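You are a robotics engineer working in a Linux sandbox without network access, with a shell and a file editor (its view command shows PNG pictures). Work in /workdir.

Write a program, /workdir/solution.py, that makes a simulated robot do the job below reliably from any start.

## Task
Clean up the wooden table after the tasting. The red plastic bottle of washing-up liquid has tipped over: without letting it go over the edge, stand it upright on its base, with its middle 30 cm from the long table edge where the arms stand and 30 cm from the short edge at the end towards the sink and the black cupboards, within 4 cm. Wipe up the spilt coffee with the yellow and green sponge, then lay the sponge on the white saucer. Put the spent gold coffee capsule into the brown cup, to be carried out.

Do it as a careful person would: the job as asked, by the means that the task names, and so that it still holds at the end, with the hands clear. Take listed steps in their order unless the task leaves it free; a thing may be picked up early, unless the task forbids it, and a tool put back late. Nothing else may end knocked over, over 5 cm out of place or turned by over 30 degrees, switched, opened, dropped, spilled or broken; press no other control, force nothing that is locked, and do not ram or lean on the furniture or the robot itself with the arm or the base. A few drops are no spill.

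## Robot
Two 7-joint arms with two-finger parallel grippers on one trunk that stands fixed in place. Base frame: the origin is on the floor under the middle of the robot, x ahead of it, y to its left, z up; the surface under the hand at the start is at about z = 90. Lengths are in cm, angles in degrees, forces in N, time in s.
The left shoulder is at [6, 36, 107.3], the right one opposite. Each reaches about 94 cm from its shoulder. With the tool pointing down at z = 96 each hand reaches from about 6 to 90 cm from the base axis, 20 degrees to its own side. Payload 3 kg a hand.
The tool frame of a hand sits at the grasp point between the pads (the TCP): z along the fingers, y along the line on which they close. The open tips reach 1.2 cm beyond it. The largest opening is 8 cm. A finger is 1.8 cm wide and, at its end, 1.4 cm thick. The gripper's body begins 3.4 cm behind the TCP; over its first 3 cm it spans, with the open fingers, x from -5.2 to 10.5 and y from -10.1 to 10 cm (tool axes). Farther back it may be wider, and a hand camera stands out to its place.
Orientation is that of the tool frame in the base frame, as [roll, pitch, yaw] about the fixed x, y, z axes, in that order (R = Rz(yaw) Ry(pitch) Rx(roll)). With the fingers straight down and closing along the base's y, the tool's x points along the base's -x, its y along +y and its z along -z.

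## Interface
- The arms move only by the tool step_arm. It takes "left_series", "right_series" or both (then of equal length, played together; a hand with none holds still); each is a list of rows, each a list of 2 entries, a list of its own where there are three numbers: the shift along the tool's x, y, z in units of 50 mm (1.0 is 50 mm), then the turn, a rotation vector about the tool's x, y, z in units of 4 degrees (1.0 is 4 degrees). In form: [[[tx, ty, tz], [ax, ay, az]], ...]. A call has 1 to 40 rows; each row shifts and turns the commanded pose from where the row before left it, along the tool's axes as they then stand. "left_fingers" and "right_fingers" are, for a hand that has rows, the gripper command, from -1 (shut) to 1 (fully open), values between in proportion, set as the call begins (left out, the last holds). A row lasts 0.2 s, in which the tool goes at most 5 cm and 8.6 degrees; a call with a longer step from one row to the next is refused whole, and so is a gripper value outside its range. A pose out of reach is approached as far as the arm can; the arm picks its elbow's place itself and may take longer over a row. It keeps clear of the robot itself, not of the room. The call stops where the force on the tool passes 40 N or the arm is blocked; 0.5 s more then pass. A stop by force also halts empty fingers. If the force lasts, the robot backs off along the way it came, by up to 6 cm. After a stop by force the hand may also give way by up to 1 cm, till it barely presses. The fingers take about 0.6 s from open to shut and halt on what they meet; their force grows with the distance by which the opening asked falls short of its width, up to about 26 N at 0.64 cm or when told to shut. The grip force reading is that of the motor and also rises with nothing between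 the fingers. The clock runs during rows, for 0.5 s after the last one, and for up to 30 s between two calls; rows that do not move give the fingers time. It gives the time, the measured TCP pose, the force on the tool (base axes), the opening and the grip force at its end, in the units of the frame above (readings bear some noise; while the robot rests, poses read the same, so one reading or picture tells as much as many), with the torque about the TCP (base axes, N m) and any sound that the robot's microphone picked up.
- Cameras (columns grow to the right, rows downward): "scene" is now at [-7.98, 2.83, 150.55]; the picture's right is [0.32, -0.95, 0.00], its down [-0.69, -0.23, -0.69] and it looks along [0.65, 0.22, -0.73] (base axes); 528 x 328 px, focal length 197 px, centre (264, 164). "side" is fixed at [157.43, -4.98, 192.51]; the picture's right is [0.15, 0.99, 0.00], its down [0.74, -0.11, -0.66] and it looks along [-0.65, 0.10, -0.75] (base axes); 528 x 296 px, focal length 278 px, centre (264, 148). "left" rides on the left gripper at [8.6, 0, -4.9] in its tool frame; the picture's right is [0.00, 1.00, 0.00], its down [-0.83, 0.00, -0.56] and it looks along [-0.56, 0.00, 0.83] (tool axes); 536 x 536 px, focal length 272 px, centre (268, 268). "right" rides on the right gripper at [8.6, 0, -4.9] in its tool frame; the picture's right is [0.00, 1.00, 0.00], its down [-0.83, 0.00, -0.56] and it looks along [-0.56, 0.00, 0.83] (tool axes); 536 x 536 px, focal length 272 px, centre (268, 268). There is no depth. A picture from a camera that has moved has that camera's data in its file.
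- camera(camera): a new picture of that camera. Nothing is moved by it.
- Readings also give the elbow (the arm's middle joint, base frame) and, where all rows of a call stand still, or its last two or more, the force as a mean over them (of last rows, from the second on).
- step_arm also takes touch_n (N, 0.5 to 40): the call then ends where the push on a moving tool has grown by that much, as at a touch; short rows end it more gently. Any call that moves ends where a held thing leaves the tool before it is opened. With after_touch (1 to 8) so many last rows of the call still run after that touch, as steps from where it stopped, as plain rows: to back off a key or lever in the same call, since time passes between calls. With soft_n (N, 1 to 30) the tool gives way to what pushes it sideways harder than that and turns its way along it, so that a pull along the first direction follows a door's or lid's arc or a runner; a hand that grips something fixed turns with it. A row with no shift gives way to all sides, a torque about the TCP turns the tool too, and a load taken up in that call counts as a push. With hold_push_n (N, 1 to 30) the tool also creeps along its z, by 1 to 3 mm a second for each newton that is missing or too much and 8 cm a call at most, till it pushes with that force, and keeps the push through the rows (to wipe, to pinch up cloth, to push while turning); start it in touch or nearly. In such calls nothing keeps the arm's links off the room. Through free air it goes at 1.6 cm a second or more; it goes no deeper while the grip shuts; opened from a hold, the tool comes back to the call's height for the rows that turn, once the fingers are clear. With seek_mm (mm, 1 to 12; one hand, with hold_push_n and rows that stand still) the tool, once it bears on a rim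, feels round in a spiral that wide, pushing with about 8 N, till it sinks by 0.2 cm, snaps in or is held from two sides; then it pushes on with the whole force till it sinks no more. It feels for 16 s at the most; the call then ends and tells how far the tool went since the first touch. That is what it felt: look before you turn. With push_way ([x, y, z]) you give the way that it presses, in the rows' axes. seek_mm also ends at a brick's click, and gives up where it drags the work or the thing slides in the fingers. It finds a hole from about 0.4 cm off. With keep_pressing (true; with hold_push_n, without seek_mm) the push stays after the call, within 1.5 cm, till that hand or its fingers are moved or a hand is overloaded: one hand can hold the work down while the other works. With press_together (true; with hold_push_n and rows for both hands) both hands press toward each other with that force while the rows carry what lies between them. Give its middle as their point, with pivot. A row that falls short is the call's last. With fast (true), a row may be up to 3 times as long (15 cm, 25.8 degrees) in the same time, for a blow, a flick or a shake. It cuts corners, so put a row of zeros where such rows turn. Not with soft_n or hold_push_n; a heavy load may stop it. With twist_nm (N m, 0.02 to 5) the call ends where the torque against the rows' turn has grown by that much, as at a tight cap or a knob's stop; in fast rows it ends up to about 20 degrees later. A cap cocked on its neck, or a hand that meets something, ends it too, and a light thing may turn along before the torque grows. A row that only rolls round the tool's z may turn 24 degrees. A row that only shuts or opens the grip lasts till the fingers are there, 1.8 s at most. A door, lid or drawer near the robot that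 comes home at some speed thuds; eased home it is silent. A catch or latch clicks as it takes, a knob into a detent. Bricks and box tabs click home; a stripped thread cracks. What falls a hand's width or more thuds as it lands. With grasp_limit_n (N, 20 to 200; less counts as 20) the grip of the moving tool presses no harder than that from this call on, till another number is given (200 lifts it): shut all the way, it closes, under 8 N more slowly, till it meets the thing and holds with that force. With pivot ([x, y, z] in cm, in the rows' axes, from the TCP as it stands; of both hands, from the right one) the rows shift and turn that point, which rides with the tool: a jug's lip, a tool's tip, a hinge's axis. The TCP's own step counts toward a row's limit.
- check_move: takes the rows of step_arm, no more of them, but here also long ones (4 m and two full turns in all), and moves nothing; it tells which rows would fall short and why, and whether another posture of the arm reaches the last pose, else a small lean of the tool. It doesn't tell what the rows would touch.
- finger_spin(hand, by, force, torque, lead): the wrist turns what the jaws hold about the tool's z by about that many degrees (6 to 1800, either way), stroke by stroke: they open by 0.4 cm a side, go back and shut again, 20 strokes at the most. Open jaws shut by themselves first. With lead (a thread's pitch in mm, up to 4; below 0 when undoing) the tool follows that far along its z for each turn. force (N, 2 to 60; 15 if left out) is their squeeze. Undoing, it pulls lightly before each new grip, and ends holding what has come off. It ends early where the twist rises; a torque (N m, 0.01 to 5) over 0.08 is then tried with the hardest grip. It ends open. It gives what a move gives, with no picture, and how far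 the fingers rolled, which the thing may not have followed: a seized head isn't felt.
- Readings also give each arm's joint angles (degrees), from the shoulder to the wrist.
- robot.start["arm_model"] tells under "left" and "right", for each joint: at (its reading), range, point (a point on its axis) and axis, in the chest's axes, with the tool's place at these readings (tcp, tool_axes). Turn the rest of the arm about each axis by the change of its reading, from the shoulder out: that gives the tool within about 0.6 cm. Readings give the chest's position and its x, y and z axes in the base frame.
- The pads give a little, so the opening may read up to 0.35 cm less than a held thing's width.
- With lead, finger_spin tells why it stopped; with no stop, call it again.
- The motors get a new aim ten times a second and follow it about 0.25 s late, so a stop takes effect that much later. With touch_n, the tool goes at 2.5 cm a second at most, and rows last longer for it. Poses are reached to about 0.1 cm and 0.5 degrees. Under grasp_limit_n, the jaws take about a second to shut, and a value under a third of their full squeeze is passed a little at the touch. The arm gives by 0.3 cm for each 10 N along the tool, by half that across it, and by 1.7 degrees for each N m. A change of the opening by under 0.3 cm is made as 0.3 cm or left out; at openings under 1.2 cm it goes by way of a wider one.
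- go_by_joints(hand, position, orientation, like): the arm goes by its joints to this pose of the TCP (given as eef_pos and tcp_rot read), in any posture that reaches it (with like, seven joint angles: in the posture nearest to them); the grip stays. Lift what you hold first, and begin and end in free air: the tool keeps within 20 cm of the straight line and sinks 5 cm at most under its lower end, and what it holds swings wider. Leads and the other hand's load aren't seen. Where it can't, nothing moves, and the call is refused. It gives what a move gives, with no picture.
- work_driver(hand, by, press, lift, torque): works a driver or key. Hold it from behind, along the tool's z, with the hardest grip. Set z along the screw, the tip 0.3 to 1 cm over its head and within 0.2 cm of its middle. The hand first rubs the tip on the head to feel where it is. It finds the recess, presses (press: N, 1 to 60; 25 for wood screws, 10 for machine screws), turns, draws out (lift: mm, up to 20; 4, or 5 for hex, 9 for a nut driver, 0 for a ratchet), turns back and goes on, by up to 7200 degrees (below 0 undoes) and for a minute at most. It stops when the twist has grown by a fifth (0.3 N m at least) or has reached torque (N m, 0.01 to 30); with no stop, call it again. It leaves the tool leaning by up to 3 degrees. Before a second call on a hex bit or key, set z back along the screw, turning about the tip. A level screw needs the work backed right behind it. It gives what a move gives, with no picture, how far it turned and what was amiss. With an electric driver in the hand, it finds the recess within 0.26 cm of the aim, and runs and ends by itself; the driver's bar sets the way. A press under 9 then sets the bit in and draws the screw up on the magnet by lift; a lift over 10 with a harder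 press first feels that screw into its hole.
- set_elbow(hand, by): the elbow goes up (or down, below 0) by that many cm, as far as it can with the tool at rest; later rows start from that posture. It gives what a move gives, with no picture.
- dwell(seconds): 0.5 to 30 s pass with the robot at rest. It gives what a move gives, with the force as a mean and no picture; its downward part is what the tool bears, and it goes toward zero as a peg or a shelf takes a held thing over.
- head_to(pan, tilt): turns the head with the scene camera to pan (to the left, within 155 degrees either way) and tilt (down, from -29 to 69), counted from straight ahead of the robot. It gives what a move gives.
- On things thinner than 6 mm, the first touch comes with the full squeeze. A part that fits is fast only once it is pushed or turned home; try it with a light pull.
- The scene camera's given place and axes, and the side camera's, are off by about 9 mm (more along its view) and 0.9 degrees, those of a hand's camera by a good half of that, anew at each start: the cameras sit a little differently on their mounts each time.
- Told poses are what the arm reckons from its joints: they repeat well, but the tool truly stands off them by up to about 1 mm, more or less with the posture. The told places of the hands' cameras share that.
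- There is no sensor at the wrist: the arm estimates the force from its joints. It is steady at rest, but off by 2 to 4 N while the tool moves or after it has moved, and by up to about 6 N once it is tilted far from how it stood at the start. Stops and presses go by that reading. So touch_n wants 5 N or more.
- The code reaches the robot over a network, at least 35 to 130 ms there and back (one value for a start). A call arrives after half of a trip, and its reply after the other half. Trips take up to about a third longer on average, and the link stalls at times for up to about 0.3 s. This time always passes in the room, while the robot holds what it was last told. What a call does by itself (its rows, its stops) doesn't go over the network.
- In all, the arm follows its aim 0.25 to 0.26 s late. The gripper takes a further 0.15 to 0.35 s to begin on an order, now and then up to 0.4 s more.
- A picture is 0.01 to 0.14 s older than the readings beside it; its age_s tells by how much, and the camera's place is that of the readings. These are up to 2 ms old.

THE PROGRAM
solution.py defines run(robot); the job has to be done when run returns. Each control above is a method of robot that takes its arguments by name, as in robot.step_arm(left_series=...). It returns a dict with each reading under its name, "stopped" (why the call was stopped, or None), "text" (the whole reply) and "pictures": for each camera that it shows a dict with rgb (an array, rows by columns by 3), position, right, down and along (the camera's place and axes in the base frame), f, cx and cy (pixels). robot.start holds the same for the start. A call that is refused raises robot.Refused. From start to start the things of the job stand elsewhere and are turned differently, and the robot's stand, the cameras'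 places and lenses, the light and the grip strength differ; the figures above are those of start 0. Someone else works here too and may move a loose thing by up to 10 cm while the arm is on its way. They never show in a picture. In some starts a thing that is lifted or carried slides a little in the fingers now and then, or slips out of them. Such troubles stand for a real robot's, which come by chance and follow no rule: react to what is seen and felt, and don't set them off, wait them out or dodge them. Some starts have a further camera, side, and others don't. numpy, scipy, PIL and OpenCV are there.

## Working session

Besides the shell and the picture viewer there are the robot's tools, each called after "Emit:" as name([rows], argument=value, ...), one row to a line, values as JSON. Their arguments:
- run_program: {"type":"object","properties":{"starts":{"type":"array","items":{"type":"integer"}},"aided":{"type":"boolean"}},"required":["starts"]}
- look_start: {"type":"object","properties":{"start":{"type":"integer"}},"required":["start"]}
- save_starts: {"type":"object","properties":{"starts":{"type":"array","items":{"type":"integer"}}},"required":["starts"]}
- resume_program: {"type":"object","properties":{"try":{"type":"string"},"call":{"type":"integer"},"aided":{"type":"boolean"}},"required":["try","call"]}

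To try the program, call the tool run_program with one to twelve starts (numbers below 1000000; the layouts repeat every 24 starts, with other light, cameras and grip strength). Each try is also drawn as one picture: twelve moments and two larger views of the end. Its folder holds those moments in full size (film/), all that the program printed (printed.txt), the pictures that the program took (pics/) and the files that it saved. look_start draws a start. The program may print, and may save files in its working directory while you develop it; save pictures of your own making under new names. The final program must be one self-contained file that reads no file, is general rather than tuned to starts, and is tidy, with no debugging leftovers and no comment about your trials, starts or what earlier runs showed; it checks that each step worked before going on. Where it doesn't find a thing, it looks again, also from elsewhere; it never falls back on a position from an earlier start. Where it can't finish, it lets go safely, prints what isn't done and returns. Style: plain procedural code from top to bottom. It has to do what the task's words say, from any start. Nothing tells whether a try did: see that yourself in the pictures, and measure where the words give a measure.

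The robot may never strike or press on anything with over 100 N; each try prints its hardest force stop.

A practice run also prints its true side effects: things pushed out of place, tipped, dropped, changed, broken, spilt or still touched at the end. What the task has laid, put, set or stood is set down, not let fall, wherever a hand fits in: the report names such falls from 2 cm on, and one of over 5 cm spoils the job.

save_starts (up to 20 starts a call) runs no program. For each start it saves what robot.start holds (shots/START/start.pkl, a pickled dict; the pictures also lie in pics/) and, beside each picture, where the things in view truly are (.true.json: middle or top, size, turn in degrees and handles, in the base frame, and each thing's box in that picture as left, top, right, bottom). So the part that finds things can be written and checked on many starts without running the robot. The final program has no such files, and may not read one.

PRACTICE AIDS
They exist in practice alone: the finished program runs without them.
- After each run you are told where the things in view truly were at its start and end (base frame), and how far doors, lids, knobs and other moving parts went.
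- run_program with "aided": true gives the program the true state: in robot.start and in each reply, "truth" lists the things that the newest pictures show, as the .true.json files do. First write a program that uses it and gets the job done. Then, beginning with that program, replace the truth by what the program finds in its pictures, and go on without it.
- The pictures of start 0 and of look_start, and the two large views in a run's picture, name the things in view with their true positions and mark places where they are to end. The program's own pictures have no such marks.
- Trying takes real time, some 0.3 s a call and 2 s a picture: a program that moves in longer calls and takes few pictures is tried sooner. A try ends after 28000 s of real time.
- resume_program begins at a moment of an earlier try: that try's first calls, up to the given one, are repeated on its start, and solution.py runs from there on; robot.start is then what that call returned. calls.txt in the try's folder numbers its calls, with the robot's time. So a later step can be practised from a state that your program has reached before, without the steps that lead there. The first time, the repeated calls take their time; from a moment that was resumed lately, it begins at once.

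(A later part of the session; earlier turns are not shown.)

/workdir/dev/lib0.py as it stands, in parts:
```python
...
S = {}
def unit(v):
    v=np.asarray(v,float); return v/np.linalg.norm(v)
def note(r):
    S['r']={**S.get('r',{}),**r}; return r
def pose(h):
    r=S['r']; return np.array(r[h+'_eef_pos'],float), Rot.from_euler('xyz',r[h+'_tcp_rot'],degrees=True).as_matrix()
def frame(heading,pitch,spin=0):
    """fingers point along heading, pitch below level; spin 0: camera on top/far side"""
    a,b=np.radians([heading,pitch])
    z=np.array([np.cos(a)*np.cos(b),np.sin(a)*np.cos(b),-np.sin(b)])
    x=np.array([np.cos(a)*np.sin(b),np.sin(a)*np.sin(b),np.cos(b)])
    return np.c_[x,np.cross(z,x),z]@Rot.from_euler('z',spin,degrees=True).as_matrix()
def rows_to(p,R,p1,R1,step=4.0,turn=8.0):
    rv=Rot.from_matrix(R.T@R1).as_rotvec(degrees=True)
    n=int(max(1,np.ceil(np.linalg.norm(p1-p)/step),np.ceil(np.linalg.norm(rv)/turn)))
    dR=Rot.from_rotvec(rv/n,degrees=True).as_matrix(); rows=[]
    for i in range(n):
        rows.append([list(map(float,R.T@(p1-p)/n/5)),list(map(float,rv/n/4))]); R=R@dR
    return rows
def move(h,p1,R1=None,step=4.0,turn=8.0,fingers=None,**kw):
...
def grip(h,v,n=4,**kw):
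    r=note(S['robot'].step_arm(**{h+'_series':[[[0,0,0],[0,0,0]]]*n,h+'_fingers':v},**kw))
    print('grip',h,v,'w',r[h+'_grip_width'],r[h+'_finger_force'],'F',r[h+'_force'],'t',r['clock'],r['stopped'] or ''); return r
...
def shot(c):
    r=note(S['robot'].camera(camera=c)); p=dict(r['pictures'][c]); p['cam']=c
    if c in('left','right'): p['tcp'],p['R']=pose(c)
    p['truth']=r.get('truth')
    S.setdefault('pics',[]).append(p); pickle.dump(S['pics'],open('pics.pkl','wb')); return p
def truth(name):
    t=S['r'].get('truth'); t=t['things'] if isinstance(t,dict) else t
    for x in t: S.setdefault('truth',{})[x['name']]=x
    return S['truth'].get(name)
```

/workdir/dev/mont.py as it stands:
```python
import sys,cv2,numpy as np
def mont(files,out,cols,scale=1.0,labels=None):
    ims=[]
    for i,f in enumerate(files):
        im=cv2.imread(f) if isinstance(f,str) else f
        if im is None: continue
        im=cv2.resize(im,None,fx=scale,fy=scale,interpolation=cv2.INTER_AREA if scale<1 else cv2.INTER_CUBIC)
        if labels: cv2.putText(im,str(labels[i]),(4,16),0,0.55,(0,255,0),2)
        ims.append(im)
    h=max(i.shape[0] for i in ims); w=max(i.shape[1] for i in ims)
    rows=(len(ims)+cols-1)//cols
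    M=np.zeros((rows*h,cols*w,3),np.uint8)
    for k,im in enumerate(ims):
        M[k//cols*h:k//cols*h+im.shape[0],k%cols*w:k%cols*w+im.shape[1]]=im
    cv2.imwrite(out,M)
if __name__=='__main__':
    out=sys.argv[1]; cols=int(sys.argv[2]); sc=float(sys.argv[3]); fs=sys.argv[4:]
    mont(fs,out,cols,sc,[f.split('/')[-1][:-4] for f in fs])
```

View /workdir/dev/m.png

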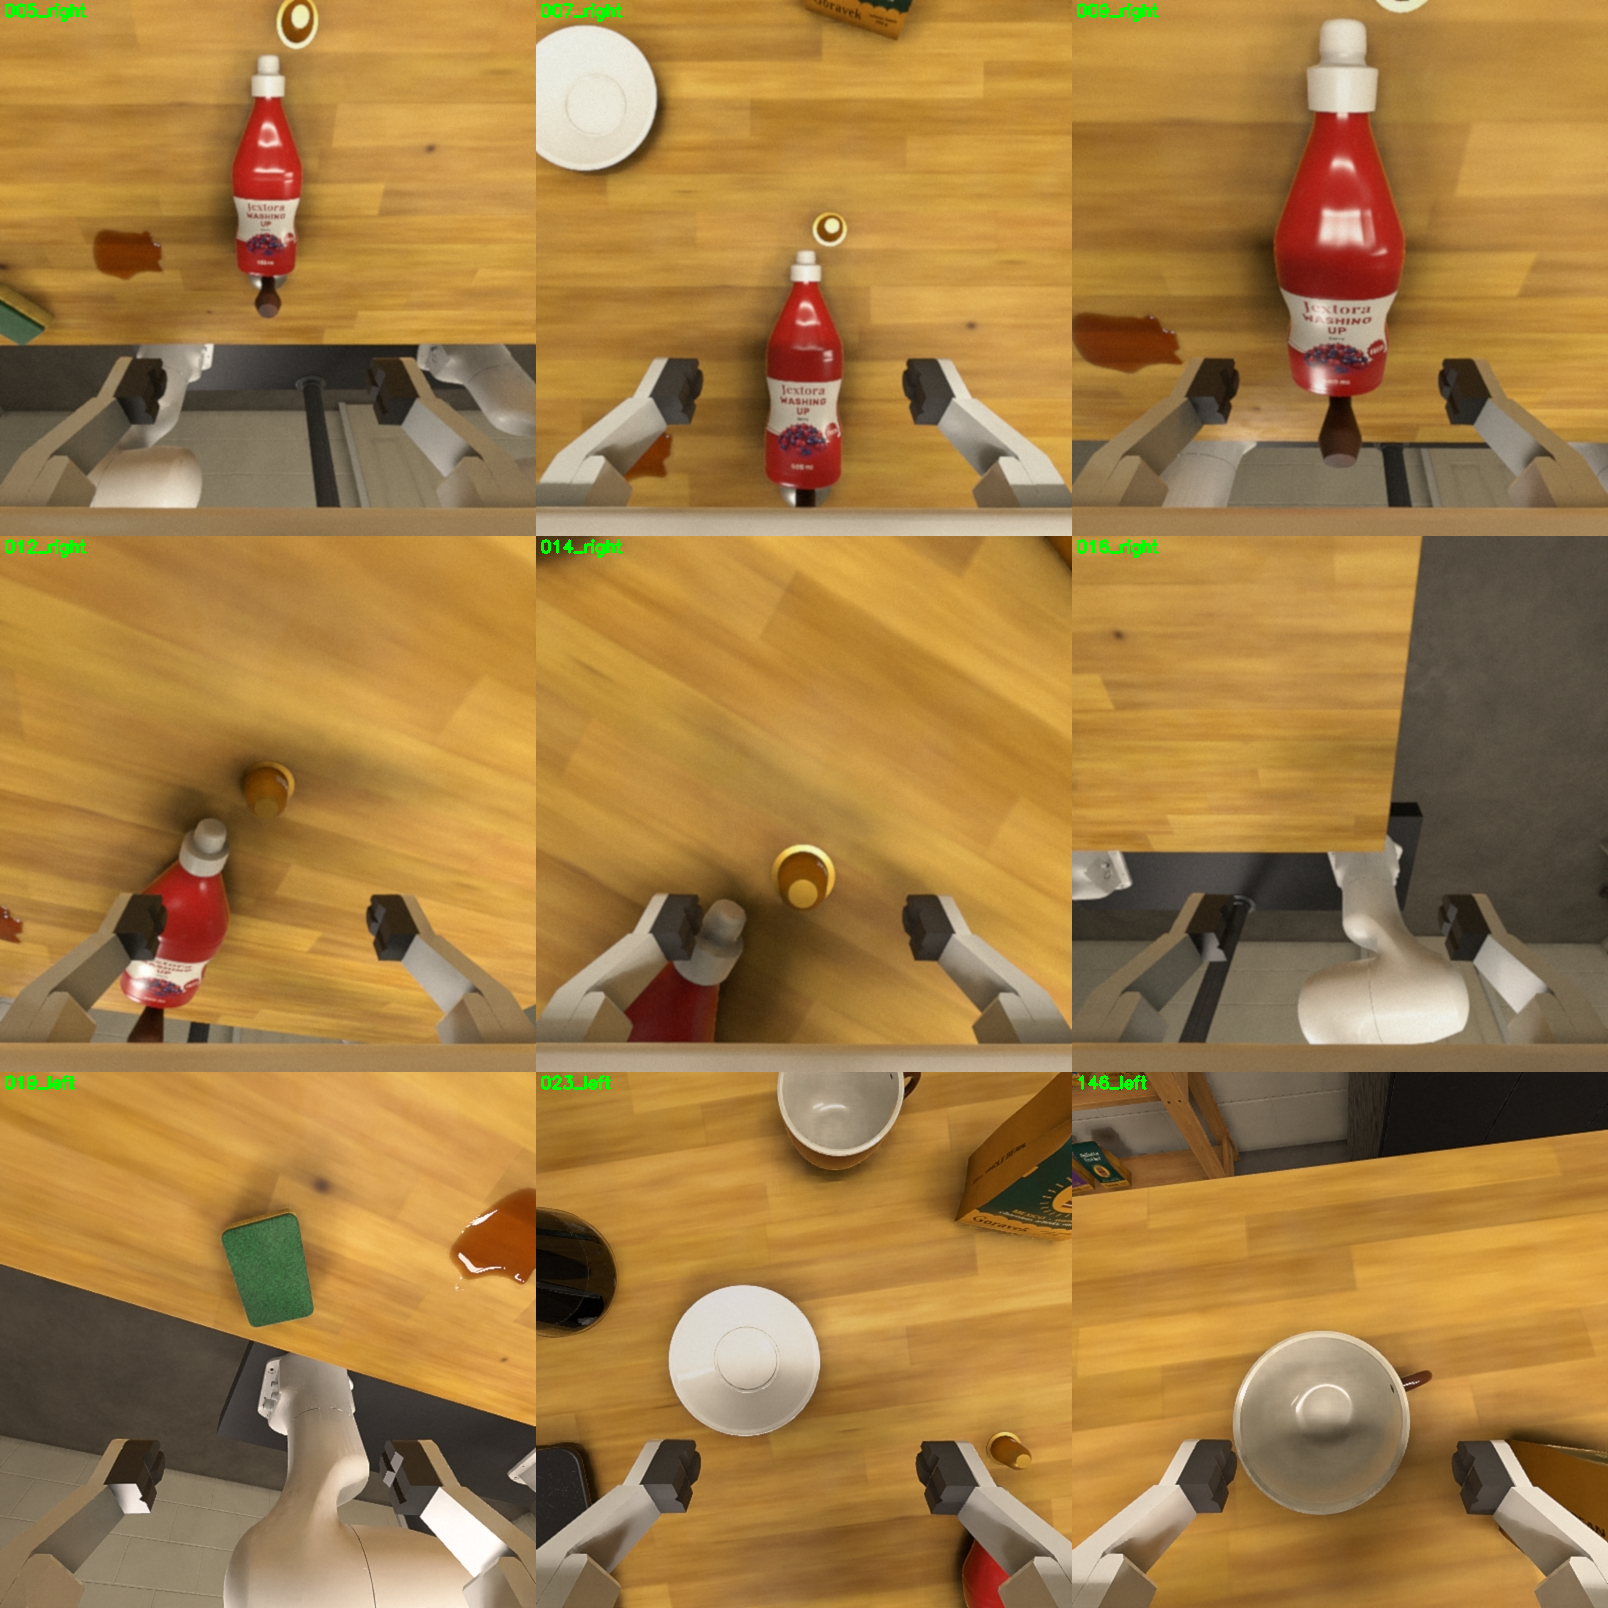

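View /workdir/runs/003_start0/film.png

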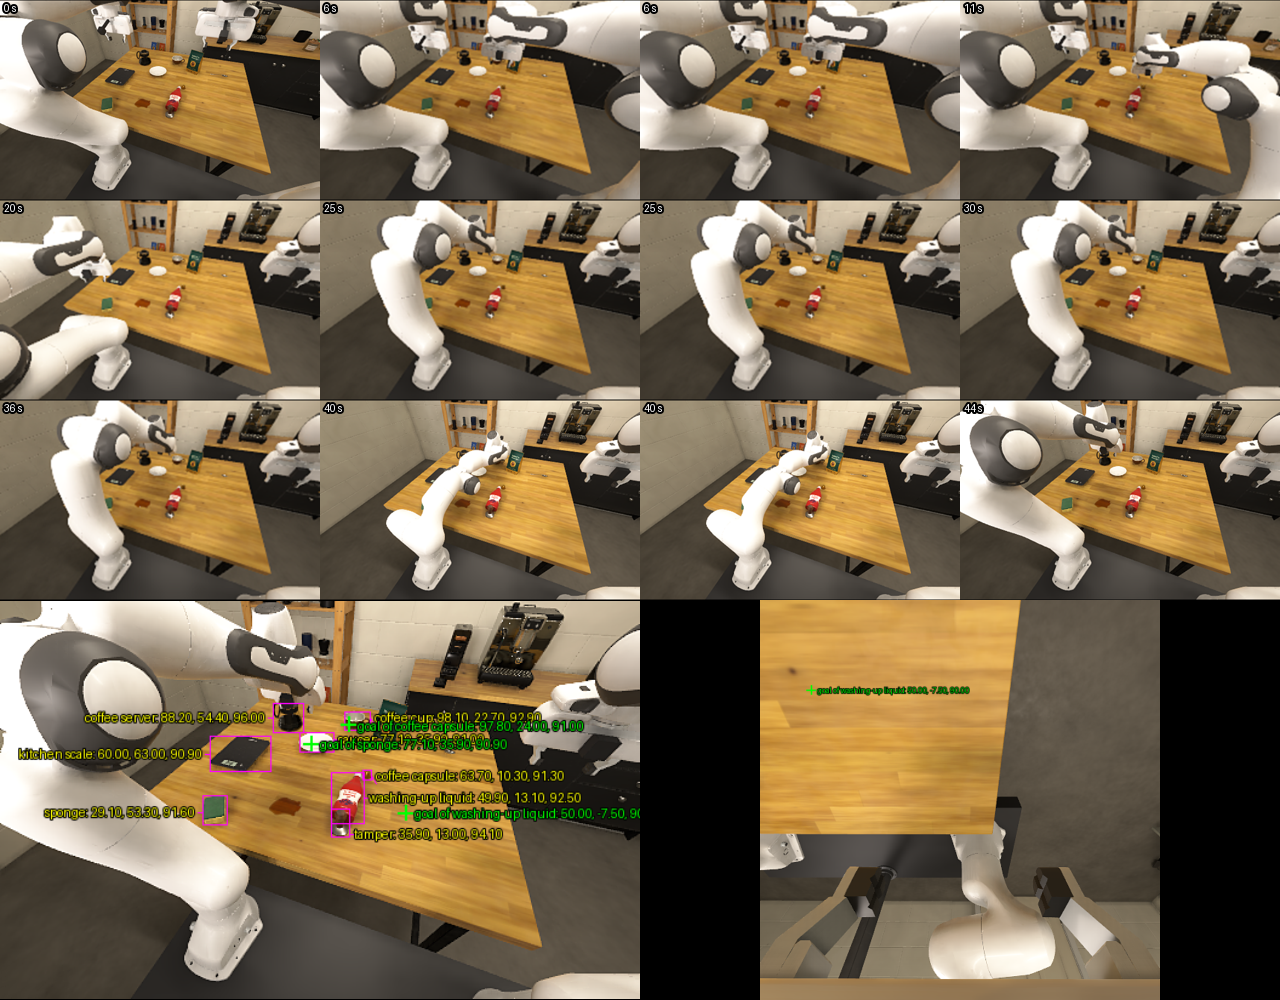

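```bash
cd /workdir; cat > dev/vis0.py <<'E'
import numpy as np, cv2, pickle
def project(p,P):
    d=np.asarray(P,float)-p['position']; z=d@p['along']
    return np.stack([p['cx']+p['f']*(d@p['right'])/z,p['cy']+p['f']*(d@p['down'])/z],-1)
def top(p,x0,x1,y0,y1,z,res):
    xs=np.arange(x1,x0,-res); ys=np.arange(y1,y0,-res)
    X,Y=np.meshgrid(xs,ys,indexing='ij'); uv=project(p,np.dstack([X,Y,np.full_like(X,z)])).astype(np.float32)-0.5
    return cv2.remap(p['rgb'],uv[...,0],uv[...,1],cv2.INTER_CUBIC),xs,ys
E
python3 - <<'E'
import sys; sys.path.insert(0,'dev')
from vis0 import *
P=pickle.load(open('runs/003_start0/pics.pkl','rb'))
np.set_printoptions(precision=3,suppress=True)
for p in P:
    if 'R' in p: print(p['cam'],p['R'].T@(p['position']-p['tcp']),p['R'].T@p['along'],p['R'].T@p['right'])
im,xs,ys=top(P[1],36,68,3,23,92.5,0.04)
f=im.astype(float); red=(f[...,1]<0.42*f[...,0])|(f[...,2]>0.62*f[...,0])
for i in range(0,len(xs),20):
    j=np.nonzero(red[i])[0]
    if len(j): print('%.1f  s=%.1f w=%.2f c=%.2f'%(xs[i],xs[i]-38.65,ys[j[0]]-ys[j[-1]],(ys[j[0]]+ys[j[-1]])/2))
im2,_,_=top(P[8],82,114,14,34,95.9,0.04) if len(P)>8 else None
im3,_,_=top(P[9],82,114,14,34,95.9,0.04)
im4,_,_=top(P[4],56,72,5,15,90.1,0.02)
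cv2.imwrite('dev/m.png',np.hstack([im,im3,im4[:,:500]])[...,::-1])
E
```

```text
right [ 8.68   0.107 -4.85 ] [-0.562 -0.     0.827] [-0.  1. -0.]
right [ 8.655  0.098 -4.838] [-0.561 -0.001  0.828] [0.    1.    0.001]
right [ 8.677  0.097 -4.89 ] [-0.562 -0.     0.827] [0.    1.    0.001]
right [ 8.6    0.051 -4.885] [-0.561  0.     0.828] [-0.     1.    -0.001]
right [ 8.587  0.115 -4.825] [-0.562 -0.     0.827] [0.001 1.    0.001]
right [ 8.666  0.051 -4.895] [-0.562  0.001  0.827] [ 0.     1.    -0.001]
left [ 8.524 -0.058 -4.95 ] [-0.561 -0.     0.828] [0.001 1.    0.001]
left [ 8.482 -0.03  -4.94 ] [-0.561  0.001  0.828] [ 0.  1. -0.]
left [ 8.52  -0.023 -4.972] [-0.56  -0.001  0.829] [0.002 1.    0.002]
left [ 8.529 -0.118 -5.034] [-0.56  -0.002  0.828] [0.001 1.    0.003]
left [ 8.608  0.029 -5.09 ] [-0.559 -0.     0.829] [-0.  1.  0.]
left [ 8.541  0.005 -5.001] [-0.56  -0.001  0.828] [0.001 1.    0.002]
64.0  s=25.3 w=0.56 c=10.32
63.2  s=24.5 w=2.48 c=10.92
62.4  s=23.7 w=3.04 c=10.60
61.6  s=22.9 w=1.72 c=10.58
60.8  s=22.1 w=1.64 c=12.90
60.0  s=21.3 w=1.88 c=12.90
59.2  s=20.5 w=2.92 c=12.94
58.4  s=19.7 w=2.92 c=12.94
57.6  s=18.9 w=2.28 c=12.94
56.8  s=18.1 w=2.84 c=12.98
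56.0  s=17.3 w=3.56 c=12.98
55.2  s=16.5 w=4.28 c=12.98
54.4  s=15.7 w=5.00 c=13.02
53.6  s=14.9 w=5.68 c=13.04
52.8  s=14.1 w=6.28 c=13.06
52.0  s=13.3 w=7.00 c=13.06
51.2  s=12.5 w=7.16 c=13.06
50.4  s=11.7 w=7.28 c=13.04
49.6  s=10.9 w=7.24 c=13.06
48.8  s=10.1 w=7.24 c=13.06
48.0  s=9.3 w=7.24 c=13.10
47.2  s=8.5 w=6.92 c=13.10
46.4  s=7.7 w=6.56 c=13.12
45.6  s=6.9 w=6.40 c=13.16
44.8  s=6.1 w=6.44 c=13.18
44.0  s=5.3 w=6.76 c=13.18
43.2  s=4.5 w=6.72 c=13.12
42.4  s=3.7 w=7.36 c=13.16
41.6  s=2.9 w=7.32 c=13.18
40.8  s=2.1 w=7.36 c=13.20
40.0  s=1.3 w=7.28 c=13.20
39.2  s=0.5 w=7.32 c=13.22
38.4  s=-0.3 w=6.68 c=13.14
37.6  s=-1.1 w=3.92 c=13.36
36.8  s=-1.9 w=4.28 c=13.10
```

View /workdir/dev/m.png

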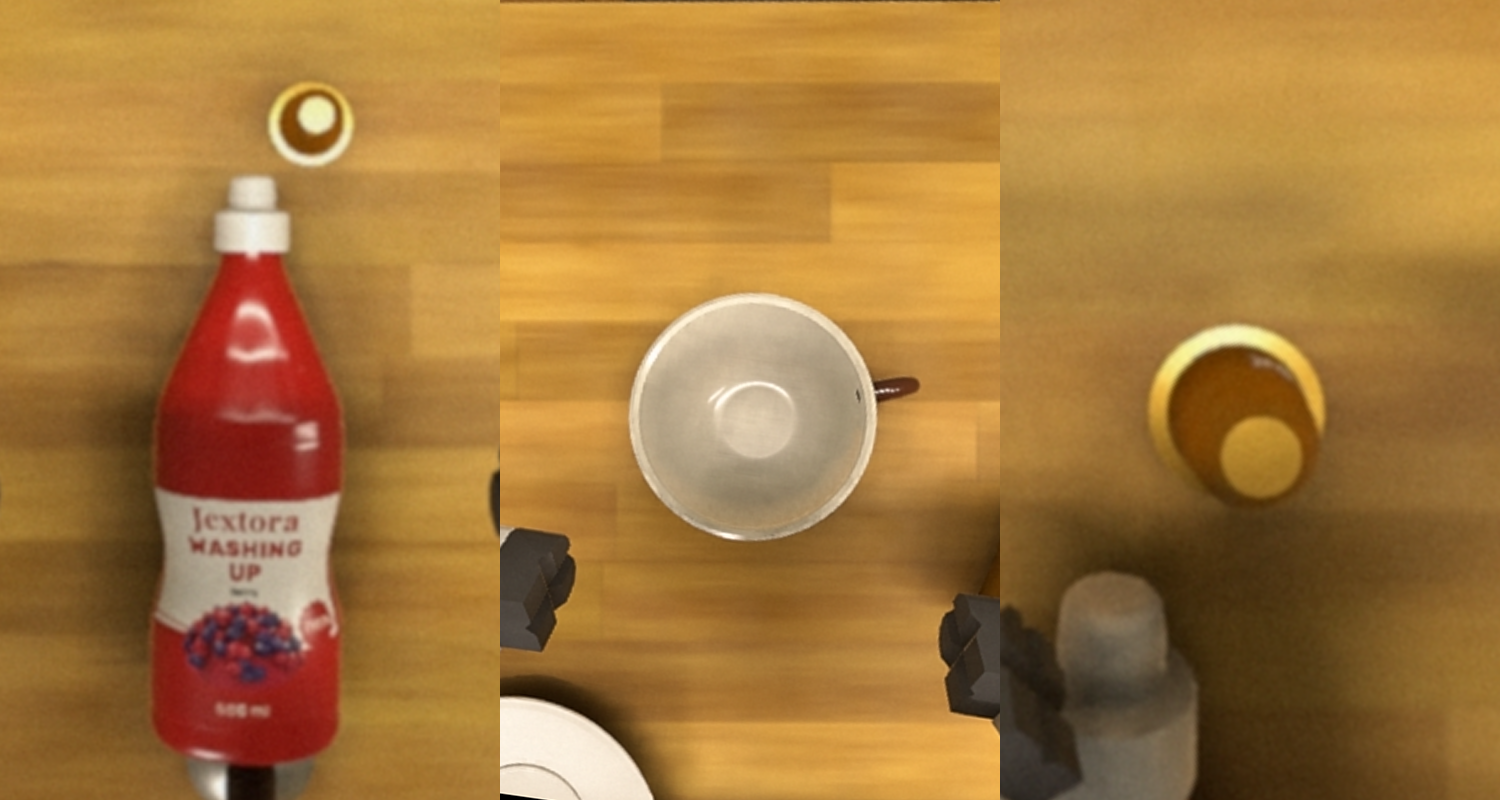

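```bash
cd /workdir; cat > dev/kin0.py <<'E'
def turn_about(axis, rad):
    x,y,z=axis; K=np.array([[0,-z,y],[z,0,-x],[-y,x,0]])
    return np.eye(3)+np.sin(rad)*K+(1-np.cos(rad))*K@K
def fk(h,q):
    m=S['model'][h]; R=np.eye(3); t=np.array([0,0,107.29]); pts=[]; axs=[]
    for a0,p,ax,a in zip(m['at'],m['point'],m['axis'],q):
        p=np.array(p); ax=unit(ax)
        pts.append(R@p+t); axs.append(R@ax)
        D=turn_about(ax,np.radians(a-a0)); t=t+R@(p-D@p); R=R@D
    return R@np.array(m['tcp'])+t, R@np.array(m['tool_axes']).T, np.array(pts), np.array(axs)
def ik(h,p,R,q,iters=60):
    q=np.array(q,float); lim=np.array(S['model'][h]['range'])+[4,-4]; lim[3,0]=30
    for i in range(iters):
        p0,R0,pts,axs=fk(h,q)
        e=np.r_[p-p0,30*Rot.from_matrix(R@R0.T).as_rotvec()]
        if np.linalg.norm(e)<0.05: break
        J=np.r_[np.cross(axs,p0-pts).T,30*axs.T]
        Ji=J.T@np.linalg.inv(J@J.T+1.0*np.eye(6))
        b=np.zeros(7); b[2]=-np.radians(q[2])*0.3*(i<iters//2)
        d=np.degrees(Ji@e+b-Ji@J@b); d*=min(1,20/abs(d).max())
        q=np.clip(q+d,lim[:,0],lim[:,1])
    return q,np.linalg.norm(e)
E
python3 - <<'E'
exec(open('dev/lib0.py').read()); exec(open('dev/kin0.py').read())
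st=pickle.load(open('shots/0/start.pkl','rb')); S['model']=st['arm_model']
P=pickle.load(open('runs/003_start0/pics.pkl','rb'))
print(fk('left',[9.6, 71.6, -4.3, 29.2, 5.0, 34.1, -181.2])[:2]); print(frame(-8.2,45))
rng=np.random.default_rng(0)
for goal in ([50,-7.5],[50,2.4],[50,-57.5],[60,-27.6]):
  az=np.degrees(np.arctan2(goal[1]+36,goal[0]-6)); print(goal,az)
  for hd in range(-180,180,30):
    best=None
    for q5,q7 in ((0,0),(90,0),(-90,0),(90,-90),(-90,-90),(90,60),(-90,60),(0,-180)):
        q,e=ik('right',np.r_[goal,97],frame(az+hd,8),[az,30,0,110,q5,90,q7])
        if e<0.1:
            pts=fk('right',q)[2]
            c=pts[4][2]-abs(q[2])*0.1
            if best is None or c>best[0]: best=(c,q,pts[4],pts[3])
    if best: print('  ',hd,best[1].round(),'W',best[2].round(),'E',best[3].round())
E
```

```text
(array([ 97.78,  22.72, 102.06]), array([[ 0.7 , -0.14,  0.7 ],
       [-0.1 , -0.99, -0.1 ],
       [ 0.71, -0.  , -0.7 ]]))
[[ 0.7  -0.14  0.7 ]
 [-0.1  -0.99 -0.1 ]
 [ 0.71  0.   -0.71]]
[50, -7.5] 32.93223104134667
   -180 [ 33.  69.   0.  36.   0. 157.  -0.] W [ 66.   3. 109.] E [ 33. -18. 111.]
   -150 [ 44.  56.  -1.  62. -30. 139. -27.] W [ 55.  12. 108.] E [ 28. -15. 118.]
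   -120 [ 49.  40.   3.  91. -49. 119. -34.] W [ 44.  12. 107.] E [ 23. -16. 126.]
   -90 [ 55.  26.   0. 116. -67.  97. -35.] W [ 35.   6. 107.] E [ 18. -19. 132.]
   -60 [ 52.  13.   1. 137. -94.  79. -31.] W [ 31.  -3. 107.] E [ 15. -24. 136.]
   -30 [  46.    3.   -1.  150. -132.   62.  -20.] W [ 31. -12. 108.] E [ 13. -29. 138.]
   30 [ 23.   3.  -2. 150. 132.  63.  20.] W [ 38. -23. 108.] E [ 15. -32. 138.]
   60 [ 14.  13.  -1. 137.  94.  79.  31.] W [ 47. -27. 107.] E [ 21. -33. 136.]
   90 [ 11.  26.  -0. 116.  67.  97.  35.] W [ 56. -27. 107.] E [ 27. -32. 132.]
   120 [ 17.  40.  -3.  91.  49. 119.  34.] W [ 65. -21. 107.] E [ 32. -29. 126.]
   150 [ 22.  56.  -0.  62.  30. 140.  26.] W [ 70. -10. 108.] E [ 34. -24. 118.]
[50, 2.4] 41.11209043916693
   -120 [ 57.  51.   3.  73. -53. 123. -41.] W [ 41.  20. 106.] E [ 22. -11. 121.]
   -90 [ 59.  33.   3. 104. -70.  99. -40.] W [ 33.  13. 107.] E [ 18. -15. 129.]
   -60 [ 59.  20.   0. 126. -96.  77. -34.] W [ 30.   4. 107.] E [ 15. -20. 134.]
   -30 [  51.   11.    0.  139. -133.   60.  -22.] W [ 32.  -5. 108.] E [ 15. -25. 137.]
   30 [ 33.  11.  -2. 139. 133.  60.  22.] W [ 41. -15. 108.] E [ 18. -29. 137.]
   60 [ 23.  20.  -0. 126.  96.  77.  34.] W [ 49. -18. 107.] E [ 23. -29. 134.]
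   90 [ 23.  33.  -3. 104.  70.  99.  40.] W [ 59. -16. 107.] E [ 28. -27. 129.]
   120 [ 25.  51.  -3.  73.  53. 123.  41.] W [ 67.  -9. 106.] E [ 33. -24. 121.]
[50, -57.5] -26.041816594893806
   -180 [-26.  54.   0.  64.   0. 144.   0.] W [ 67. -66. 109.] E [ 33. -49. 119.]
   -150 [-15.  47.  -0.  77. -27. 134. -22.] W [ 69. -53. 108.] E [ 34. -43. 123.]
   -120 [ -9.  35.   2. 100. -47. 116. -31.] W [ 64. -43. 107.] E [ 31. -39. 128.]
   -90 [ -3.  22.   1. 123. -66.  97. -32.] W [ 54. -38. 107.] E [ 25. -37. 134.]
   -60 [ -6.   9.   2. 143. -93.  80. -29.] W [ 44. -38. 108.] E [ 19. -37. 137.]
   -30 [ -12.   -1.   -1.  156. -131.   64.  -19.] W [ 37. -43. 108.] E [ 13. -38. 139.]
   30 [-41.  -1.   2. 156. 131.  64.  19.] W [ 31. -56. 108.] E [ 12. -41. 139.]
   60 [-46.   9.  -2. 143.  93.  80.  29.] W [ 32. -65. 108.] E [ 15. -46. 137.]
   90 [-49.  22.  -1. 123.  66.  97.  32.] W [ 37. -73. 107.] E [ 19. -51. 134.]
   120 [-43.  35.  -2. 100.  47. 116.  31.] W [ 47. -77. 107.] E [ 24. -53. 128.]
   150 [-36.  47.  -1.  77.  27. 135.  22.] W [ 58. -75. 108.] E [ 29. -53. 123.]
[60, -27.6] 8.84181456019167
   -150 [ 19.  63.   1.  49. -34. 145. -30.] W [ 72. -12. 107.] E [ 36. -25. 114.]
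   -120 [ 24.  44.   3.  85. -51. 120. -36.] W [ 62.  -8. 107.] E [ 31. -24. 124.]
   -90 [ 27.  28.   3. 112. -69.  98. -36.] W [ 52.  -9. 107.] E [ 26. -25. 131.]
   -60 [ 28.  15.   1. 133. -95.  78. -32.] W [ 44. -15. 107.] E [ 20. -28. 136.]
   -30 [  21.    6.   -2.  146. -132.   61.  -21.] W [ 41. -24. 108.] E [ 17. -32. 138.]
   30 [ -0.   6.  -2. 146. 132.  62.  21.] W [ 43. -37. 108.] E [ 17. -36. 138.]
   60 [-10.  15.  -1. 133.  95.  78.  32.] W [ 49. -44. 107.] E [ 22. -39. 136.]
   90 [-10.  28.  -3. 112.  69.  98.  36.] W [ 58. -48. 107.] E [ 28. -40. 131.]
   120 [ -7.  44.  -3.  85.  51. 120.  36.] W [ 68. -46. 107.] E [ 34. -40. 124.]
   150 [ -2.  63.   0.  49.  33. 144.  31.] W [ 76. -39. 107.] E [ 38. -37. 114.]
```

```bash
cd /workdir; cat >> dev/kin0.py <<'E'
def follow(h,poses,step=4.0,turn=7.0,**kw):
    p,R=pose(h); rows=[]
    for p1,R1 in poses:
        rows+=rows_to(p,R,np.array(p1,float),R1,step,turn); p,R=np.array(p1,float),R1
    for i in range(0,len(rows),40):
        r=note(S['robot'].step_arm(**{h+'_series':rows[i:i+40]},**kw))
        if r['stopped']: break
    p0,R0=pose(h)
    print('follow',h,p,'err',p0-p,'rot %.1f'%(Rot.from_matrix(R.T@R0).magnitude()*57.3),'F',r[h+'_force'],'T',r[h+'_torque'],'w',r[h+'_grip_width'],r[h+'_finger_force'],'q',r[h+'_joint angles'],'t',r['clock'],r['stopped'] or '')
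    return r
def swing(h,p1,R1,seed,**kw):
    q0=np.array(S['r'][h+'_joint angles']); q1,e=ik(h,np.array(p1,float),R1,seed); p0=pose(h)[0]
    n=int(abs(q1-q0).max()/5)+2
    return follow(h,[(p0+(p1-p0)*t,fk(h,q0+(q1-q0)*t)[1]) for t in np.linspace(0,1,n)[1:-1]]+[(p1,R1)],**kw)
def tell(*names):
    for n in names: print('   truth',truth(n))
E
cat > dev/e2.py <<'E'
def run(robot):
    S['robot']=robot; note(robot.start); S['model']=robot.start['arm_model']
    B=truth('washing-up liquid'); b=np.array(B['centre']); hd=B['yaw']+90
    ax=np.array([np.cos(np.radians(hd)),np.sin(np.radians(hd)),0])
    T=truth('tasting table')['top']; goal=np.array([T[0]-20,T[1]-30,90.])
    move('left',[35,50,125])
    g=b+ax*(7.0-11.25)+[0,0,0.2]; R=frame(hd,98)
    swing('right',g+[0,0,20],R,[40,20,0,90,0,90,-140])
    # look at the right hand from the left
    swing('left',g+[0,32,22],frame(-90,0),[-30,20,0,110,-90,90,0]); shot('left')
    move('left',g+[0,35,8]); 
    move('right',g+[0,0,6]); shot('right')
    move('right',g,step=1,touch_n=8); shot('right'); shot('left')
    grip('right',-1,6); shot('right'); tell('washing-up liquid')
    move('right',g+[0,0,3],step=0.6); print(robot.dwell(seconds=1)['right_force']); shot('right'); tell('washing-up liquid')
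    move('right',g+[0,0,14],step=2)
    move('right',goal+[0,0,17],step=2.5)
    az=np.degrees(np.arctan2(goal[1]+36,goal[0]-6))
    swing('right',goal+[0,0,17],frame(az+60,8),[az-20,13,0,137,94,79,31]); shot('right'); shot('left'); shot('scene'); tell('washing-up liquid')
    move('right',goal+[0,0,9],step=2); r=robot.dwell(seconds=1); print(r['right_force'],r['right_torque'])
    move('right',goal+[0,0,6],step=0.3,touch_n=6); shot('scene'); shot('side'); tell('washing-up liquid')
    grip('right',1,6); shot('right'); tell('washing-up liquid')
    p,R=pose('right'); move('right',p-R[:,2]*8,step=1.5); move('right',p-R[:,2]*8+[0,0,20]); shot('scene'); tell('washing-up liquid')
E
cat dev/lib0.py dev/kin0.py dev/e2.py > solution.py
```

```text
(no output)
```

Emit:
run_program(starts=[0], aided=true)

```text
start 0: the program ran to its end; ended at 52 s after 31 calls; force stops 0; side effects: sponge was laid on the spill, not wiped over it; picture: runs/004_start0/film.png
truly, at the start (base frame, cm): washing-up liquid middle [49.9, 13.1, 92.5], turned -91.0 degrees; tasting table top [70.0, 22.5, 90.0], turned -90.0 degrees; sponge middle [29.1, 53.3, 91.6]; saucer middle [77.1, 35.9, 91.0], turned -175.0 degrees; coffee capsule middle [63.7, 10.3, 91.3], turned 37.0 degrees; coffee cup middle [98.1, 22.7, 92.9], turned 102.0 degrees; kitchen scale tare button middle [51.4, 57.5, 91.9], slid to -0.0 (shut 0.0, open 0.2); kitchen scale middle [60.0, 63.0, 90.9], turned -90.0 degrees; tamper middle [35.9, 13.0, 94.1], turned -90.0 degrees
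truly, at the end (base frame, cm): washing-up liquid middle [49.9, -1.0, 92.5], turned 1.0 degrees; tasting table top [70.0, 22.5, 90.0], turned -90.0 degrees; sponge middle [29.1, 53.3, 91.6]; saucer middle [77.1, 35.9, 91.0], turned -175.0 degrees; coffee capsule middle [63.7, 10.3, 91.3], turned 37.0 degrees; coffee cup middle [98.1, 22.7, 92.9], turned 102.0 degrees; kitchen scale middle [60.0, 63.0, 90.9], turned -90.0 degrees; tamper middle [35.8, 13.0, 94.1], turned -90.0 degrees; server lid middle [88.3, 53.3, 101.7], turned -86.0 degrees; coffee server middle [88.2, 54.4, 96.0], turned -86.0 degrees
truly, parts that move: kitchen scale tare button slides from 0 (shut) to 2 (open) mm: -0 at the start, -0 to -0 on the way, -0 at the end
quid', 'centre': [49.9, 13.1, 92.5], 'size': [7.8, 5.0, 22.5], 'yaw': -91.0, 'tilt': 90, 'foot_top_z': [89.8, 95.2]}
move right [45.65 13.17 95.7 ] err [0.02 0.05 0.  ] rot 0.1 F [-2.2, 0.1, -6.6] T [-0.2, -0.23, -0.02] w 7.18 25.8 q [34.0, 24.8, 17.6, 102.1, -1.3, 59.2, -127.8] t 25.0 
[-2.0, 0.1, -6.4]
   truth {'name': 'washing-up liquid', 'centre': [49.8, 13.1, 94.0], 'size': [7.8, 5.0, 22.5], 'yaw': -91.0, 'tilt': 106, 'foot_top_z': [88.4, 99.7]}
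move right [ 45.65  13.17 106.7 ] err [-0.03 -0.04  0.05] rot 0.1 F [-1.8, 0.1, -6.4] T [-0.12, -0.15, -0.11] w 7.14 25.4 q [32.7, 18.6, 19.2, 94.4, 0.3, 73.0, -127.8] t 28.5 
move right [ 50.   -7.5 107. ] err [ 0.04 -0.08 -0.04] rot 0.1 F [-0.2, 0.9, -5.5] T [-0.17, 0.01, -0.1] w 7.14 25.8 q [19.2, -0.1, 12.2, 117.5, 4.6, 69.4, -149.4] t 30.9 
follow right [ 50.   -7.5 107. ] err [ 0.06 -0.03 -0.07] rot 0.4 F [-2.1, -1.3, -6.3] T [0.03, -0.18, -0.09] w 7.14 25.1 q [9.5, -0.6, 3.0, 138.0, 91.3, 77.5, 43.0] t 39.5 
   truth {'name': 'washing-up liquid', 'centre': [49.8, -4.1, 110.0], 'size': [7.8, 5.0, 22.5], 'yaw': 1.0, 'tilt': 38, 'foot_top_z': [99.5, 120.5]}
move right [50.  -7.5 99. ] err [0.02 0.02 0.08] rot 0.4 F [-1.8, -1.4, -4.5] T [-0.15, -0.38, 0.12] w 7.14 25.6 q [9.3, 9.7, 3.1, 137.5, 93.3, 77.8, 33.0] t 41.2 
[-1.6, -1.1, -4.8] [-0.13, -0.36, 0.15]
move right [50.  -7.5 96. ] err [-0.02  0.11  1.08] rot 0.1 F [-1.0, -0.9, -4.3] T [-0.09, -0.36, 0.19] w 7.14 24.6 q [9.4, 12.5, 3.1, 137.0, 93.7, 77.8, 30.7] t 45.2 stopped in row 9 (right hand): the force on the tool changed by as much as was asked; the commanded pose now lies on the row's line, as far along as the tool got
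   truth {'name': 'washing-up liquid', 'centre': [49.8, -4.0, 100.1], 'size': [7.8, 5.0, 22.5], 'yaw': 1.0, 'tilt': 38, 'foot_top_z': [89.6, 110.6]}
grip right 1 w 8.0 0.0 F [-1.1, -1.0, -0.6] t 47.8 
   truth {'name': 'washing-up liquid', 'centre': [49.9, -1.0, 92.5], 'size': [7.8, 5.0, 22.5], 'yaw': 1.0, 'tilt': 90, 'foot_top_z': [89.8, 95.2]}
move right [ 50.39 -15.3   98.19] err [-0.06 -0.02 -0.01] rot 0.1 F [-1.1, -1.8, -0.1] T [0.05, -0.15, 0.07] w 8.0 0.1 q [3.4, 10.2, -2.1, 138.4, 84.6, 84.3, 31.6] t 49.7 
move right [ 50.39 -15.3  118.19] err [-0.03 -0.08  0.02] rot 0.1 F [-0.6, -1.3, -1.3] T [0.02, -0.25, -0.01] w 8.0 0.0 q [3.1, -12.3, -2.2, 135.3, 81.6, 87.1, 57.0] t 51.5 
   truth {'name': 'washing-up liquid', 'centre': [49.9, -1.0, 92.5], 'size': [7.8, 5.0, 22.5], 'yaw': 1.0, 'tilt': 90, 'foot_top_z': [89.8, 95.2]}
```

```bash
cd /workdir; head -14 runs/004_start0/printed.txt | cut -c1-300; P=runs/004_start0/pics; ls $P/*.png | tail -n +5 | tr '\n' ' '; python3 dev/mont.py dev/m.png 3 0.9 $(ls $P/*_left.png $P/*_right.png | grep -v 000_ | sort| head -9)
```

```text
move left [ 35.  50. 125.] err [-0.04 -0.02 -0.08] rot 0.2 F [0.7, 0.4, -1.4] T [-0.04, 0.0, 0.03] w 8.0 0.1 q [-17.6, -42.0, -5.3, 130.2, -3.5, 91.4, -21.7] t 1.4 
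follow right [ 45.65  13.17 112.7 ] err [-0.04  0.01 -0.02] rot 0.1 F [0.0, -2.5, -1.2] T [0.27, -0.08, 0.03] w 8.0 0.1 q [32.6, 17.4, 19.8, 87.4, 0.5, 81.0, -127.5] t 8.8 
follow left [ 45.65  45.17 114.7 ] err [-0.    0.07  0.  ] rot 0.2 F [-2.8, 3.5, -1.2] T [-0.05, 0.24, 0.24] w 8.0 0.0 q [-25.3, 2.9, -16.6, 125.4, 61.3, 122.0, 43.2] t 14.6 
move left [ 45.65  48.17 100.7 ] err [-0.   -0.1  -0.01] rot 0.2 F [-1.2, 3.5, -1.4] T [0.03, 0.34, -0.09] w 8.0 0.1 q [-27.1, 21.1, -16.6, 122.3, 56.0, 118.2, 26.2] t 16.1 
move right [45.65 13.17 98.7 ] err [ 0.04 -0.01 -0.03] rot 0.1 F [-1.2, 0.7, -1.0] T [-0.02, -0.09, -0.12] w 8.0 0.0 q [34.3, 22.6, 17.2, 100.7, -0.3, 62.6, -128.3] t 17.6 
move right [45.65 13.17 92.7 ] err [-0.07  0.02 -0.03] rot 0.0 F [-0.9, -0.3, 0.1] T [-0.05, -0.2, 0.07] w 8.0 0.1 q [34.5, 27.1, 17.0, 103.5, -1.8, 55.5, -127.8] t 20.7 
grip right -1 w 7.18 25.7 F [-1.8, -0.4, 0.0] t 23.1 
   truth {'name': 'washing-up liquid', 'centre': [49.9, 13.1, 92.5], 'size': [7.8, 5.0, 22.5], 'yaw': -91.0, 'tilt': 90, 'foot_top_z': [89.8, 95.2]}
move right [45.65 13.17 95.7 ] err [0.02 0.05 0.  ] rot 0.1 F [-2.2, 0.1, -6.6] T [-0.2, -0.23, -0.02] w 7.18 25.8 q [34.0, 24.8, 17.6, 102.1, -1.3, 59.2, -127.8] t 25.0 
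[-2.0, 0.1, -6.4]
   truth {'name': 'washing-up liquid', 'centre': [49.8, 13.1, 94.0], 'size': [7.8, 5.0, 22.5], 'yaw': -91.0, 'tilt': 106, 'foot_top_z': [88.4, 99.7]}
move right [ 45.65  13.17 106.7 ] err [-0.03 -0.04  0.05] rot 0.1 F [-1.8, 0.1, -6.4] T [-0.12, -0.15, -0.11] w 7.14 25.4 q [32.7, 18.6, 19.2, 94.4, 0.3, 73.0, -127.8] t 28.5 
move right [ 50.   -7.5 107. ] err [ 0.04 -0.08 -0.04] rot 0.1 F [-0.2, 0.9, -5.5] T [-0.17, 0.01, -0.1] w 7.14 25.8 q [19.2, -0.1, 12.2, 117.5, 4.6, 69.4, -149.4] t 30.9 
follow right [ 50.   -7.5 107. ] err [ 0.06 -0.03 -0.07] rot 0.4 F [-2.1, -1.3, -6.3] T [0.03, -0.18, -0.09] w 7.14 25.1 q [9.5, -0.6, 3.0, 138.0, 91.3, 77.5, 43.0] t 39.5 
runs/004_start0/pics/006_left.png runs/004_start0/pics/009_right.png runs/004_start0/pics/012_right.png runs/004_start0/pics/013_left.png runs/004_start0/pics/015_right.png runs/004_start0/pics/019_right.png runs/004_start0/pics/024_right.png runs/004_start0/pics/025_left.png runs/004_start0/pics/026_scene.png runs/004_start0/pics/031_scene.png runs/004_start0/pics/032_side.png runs/004_start0/pics/034_right.png runs/004_start0/pics/038_scene.png 
```

View /workdir/dev/m.png

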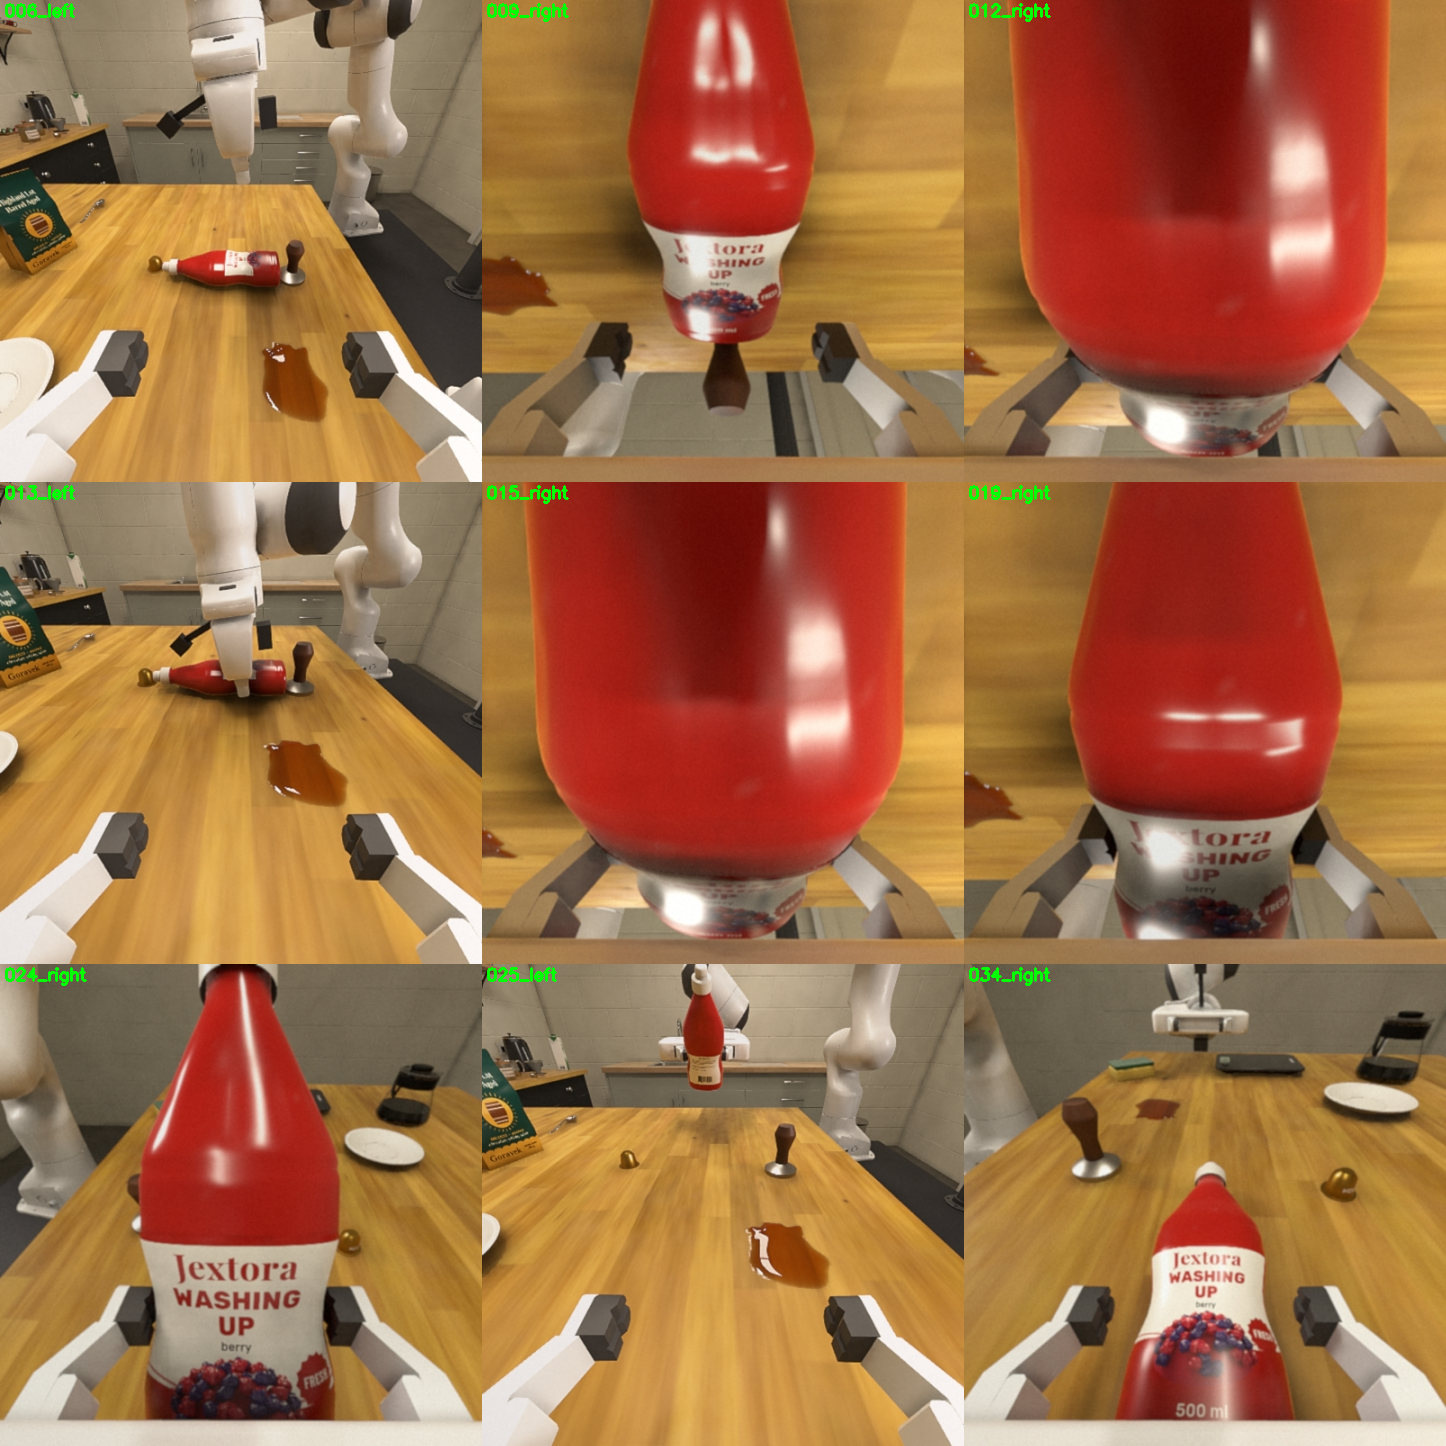

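```bash
cd /workdir; python3 - <<'E'
import sys; sys.path.insert(0,'dev')
from vis0 import *
exec(open('dev/lib0.py').read())
P=pickle.load(open('runs/004_start0/pics.pkl','rb'))
ims=[]
for p,g in ((P[0],np.array([45.61,13.18,112.68])),(P[3],np.array([45.58,13.19,92.67]))):
  R=frame(-1,98)
  for yy in (0,):
    res=0.04
    X,Z=np.meshgrid(np.arange(-12,14,res),np.arange(-26,4,res))
    uv=project(p,g+np.dstack([X,np.full_like(X,yy),Z])@R.T).astype(np.float32)-0.5
    im=cv2.remap(p['rgb'],uv[...,0],uv[...,1],cv2.INTER_CUBIC)
    for x in range(-12,14,2):
        u=int((x+12)/res); im[::6,u]=(0,255,0); cv2.putText(im,str(x),(u,12),0,0.4,(0,0,255))
    for z in range(-26,4,2):
        v=int((z+26)/res); im[v,::6]=(0,255,0); cv2.putText(im,str(z),(0,v),0,0.4,(0,0,255))
    ims.append(im)
cv2.imwrite('dev/m.png',np.hstack(ims)[...,::-1])
E
cat > dev/e3.py <<'E'
def run(robot):
    S['robot']=robot; note(robot.start); S['model']=robot.start['arm_model']
    move('left',[35,50,125])
    first=True
    for s in (9,10,11,12,13):
        B=truth('washing-up liquid'); b=np.array(B['centre']); hd=B['yaw']+90
        ax=np.array([np.cos(np.radians(hd)),np.sin(np.radians(hd)),0])
        g=b+ax*(s-11.25)+[0,0,0.1]; R=frame(hd,90)
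        if first: swing('right',g+[0,0,20],R,[40,20,0,90,0,90,-140]); first=False
        move('right',g+[0,0,5],R)
        move('right',g,step=1,touch_n=8)
        grip('right',-1,6)
        move('right',g+[0,0,5],step=0.8); note(robot.dwell(seconds=3)); print('S',s); tell('washing-up liquid')
        if s>=12: shot('right')
        move('right',g,step=0.8); grip('right',1,5); move('right',g+[0,0,5]); tell('washing-up liquid')
E
cat dev/lib0.py dev/kin0.py dev/e3.py > solution.py
```

```text
(no output)
```

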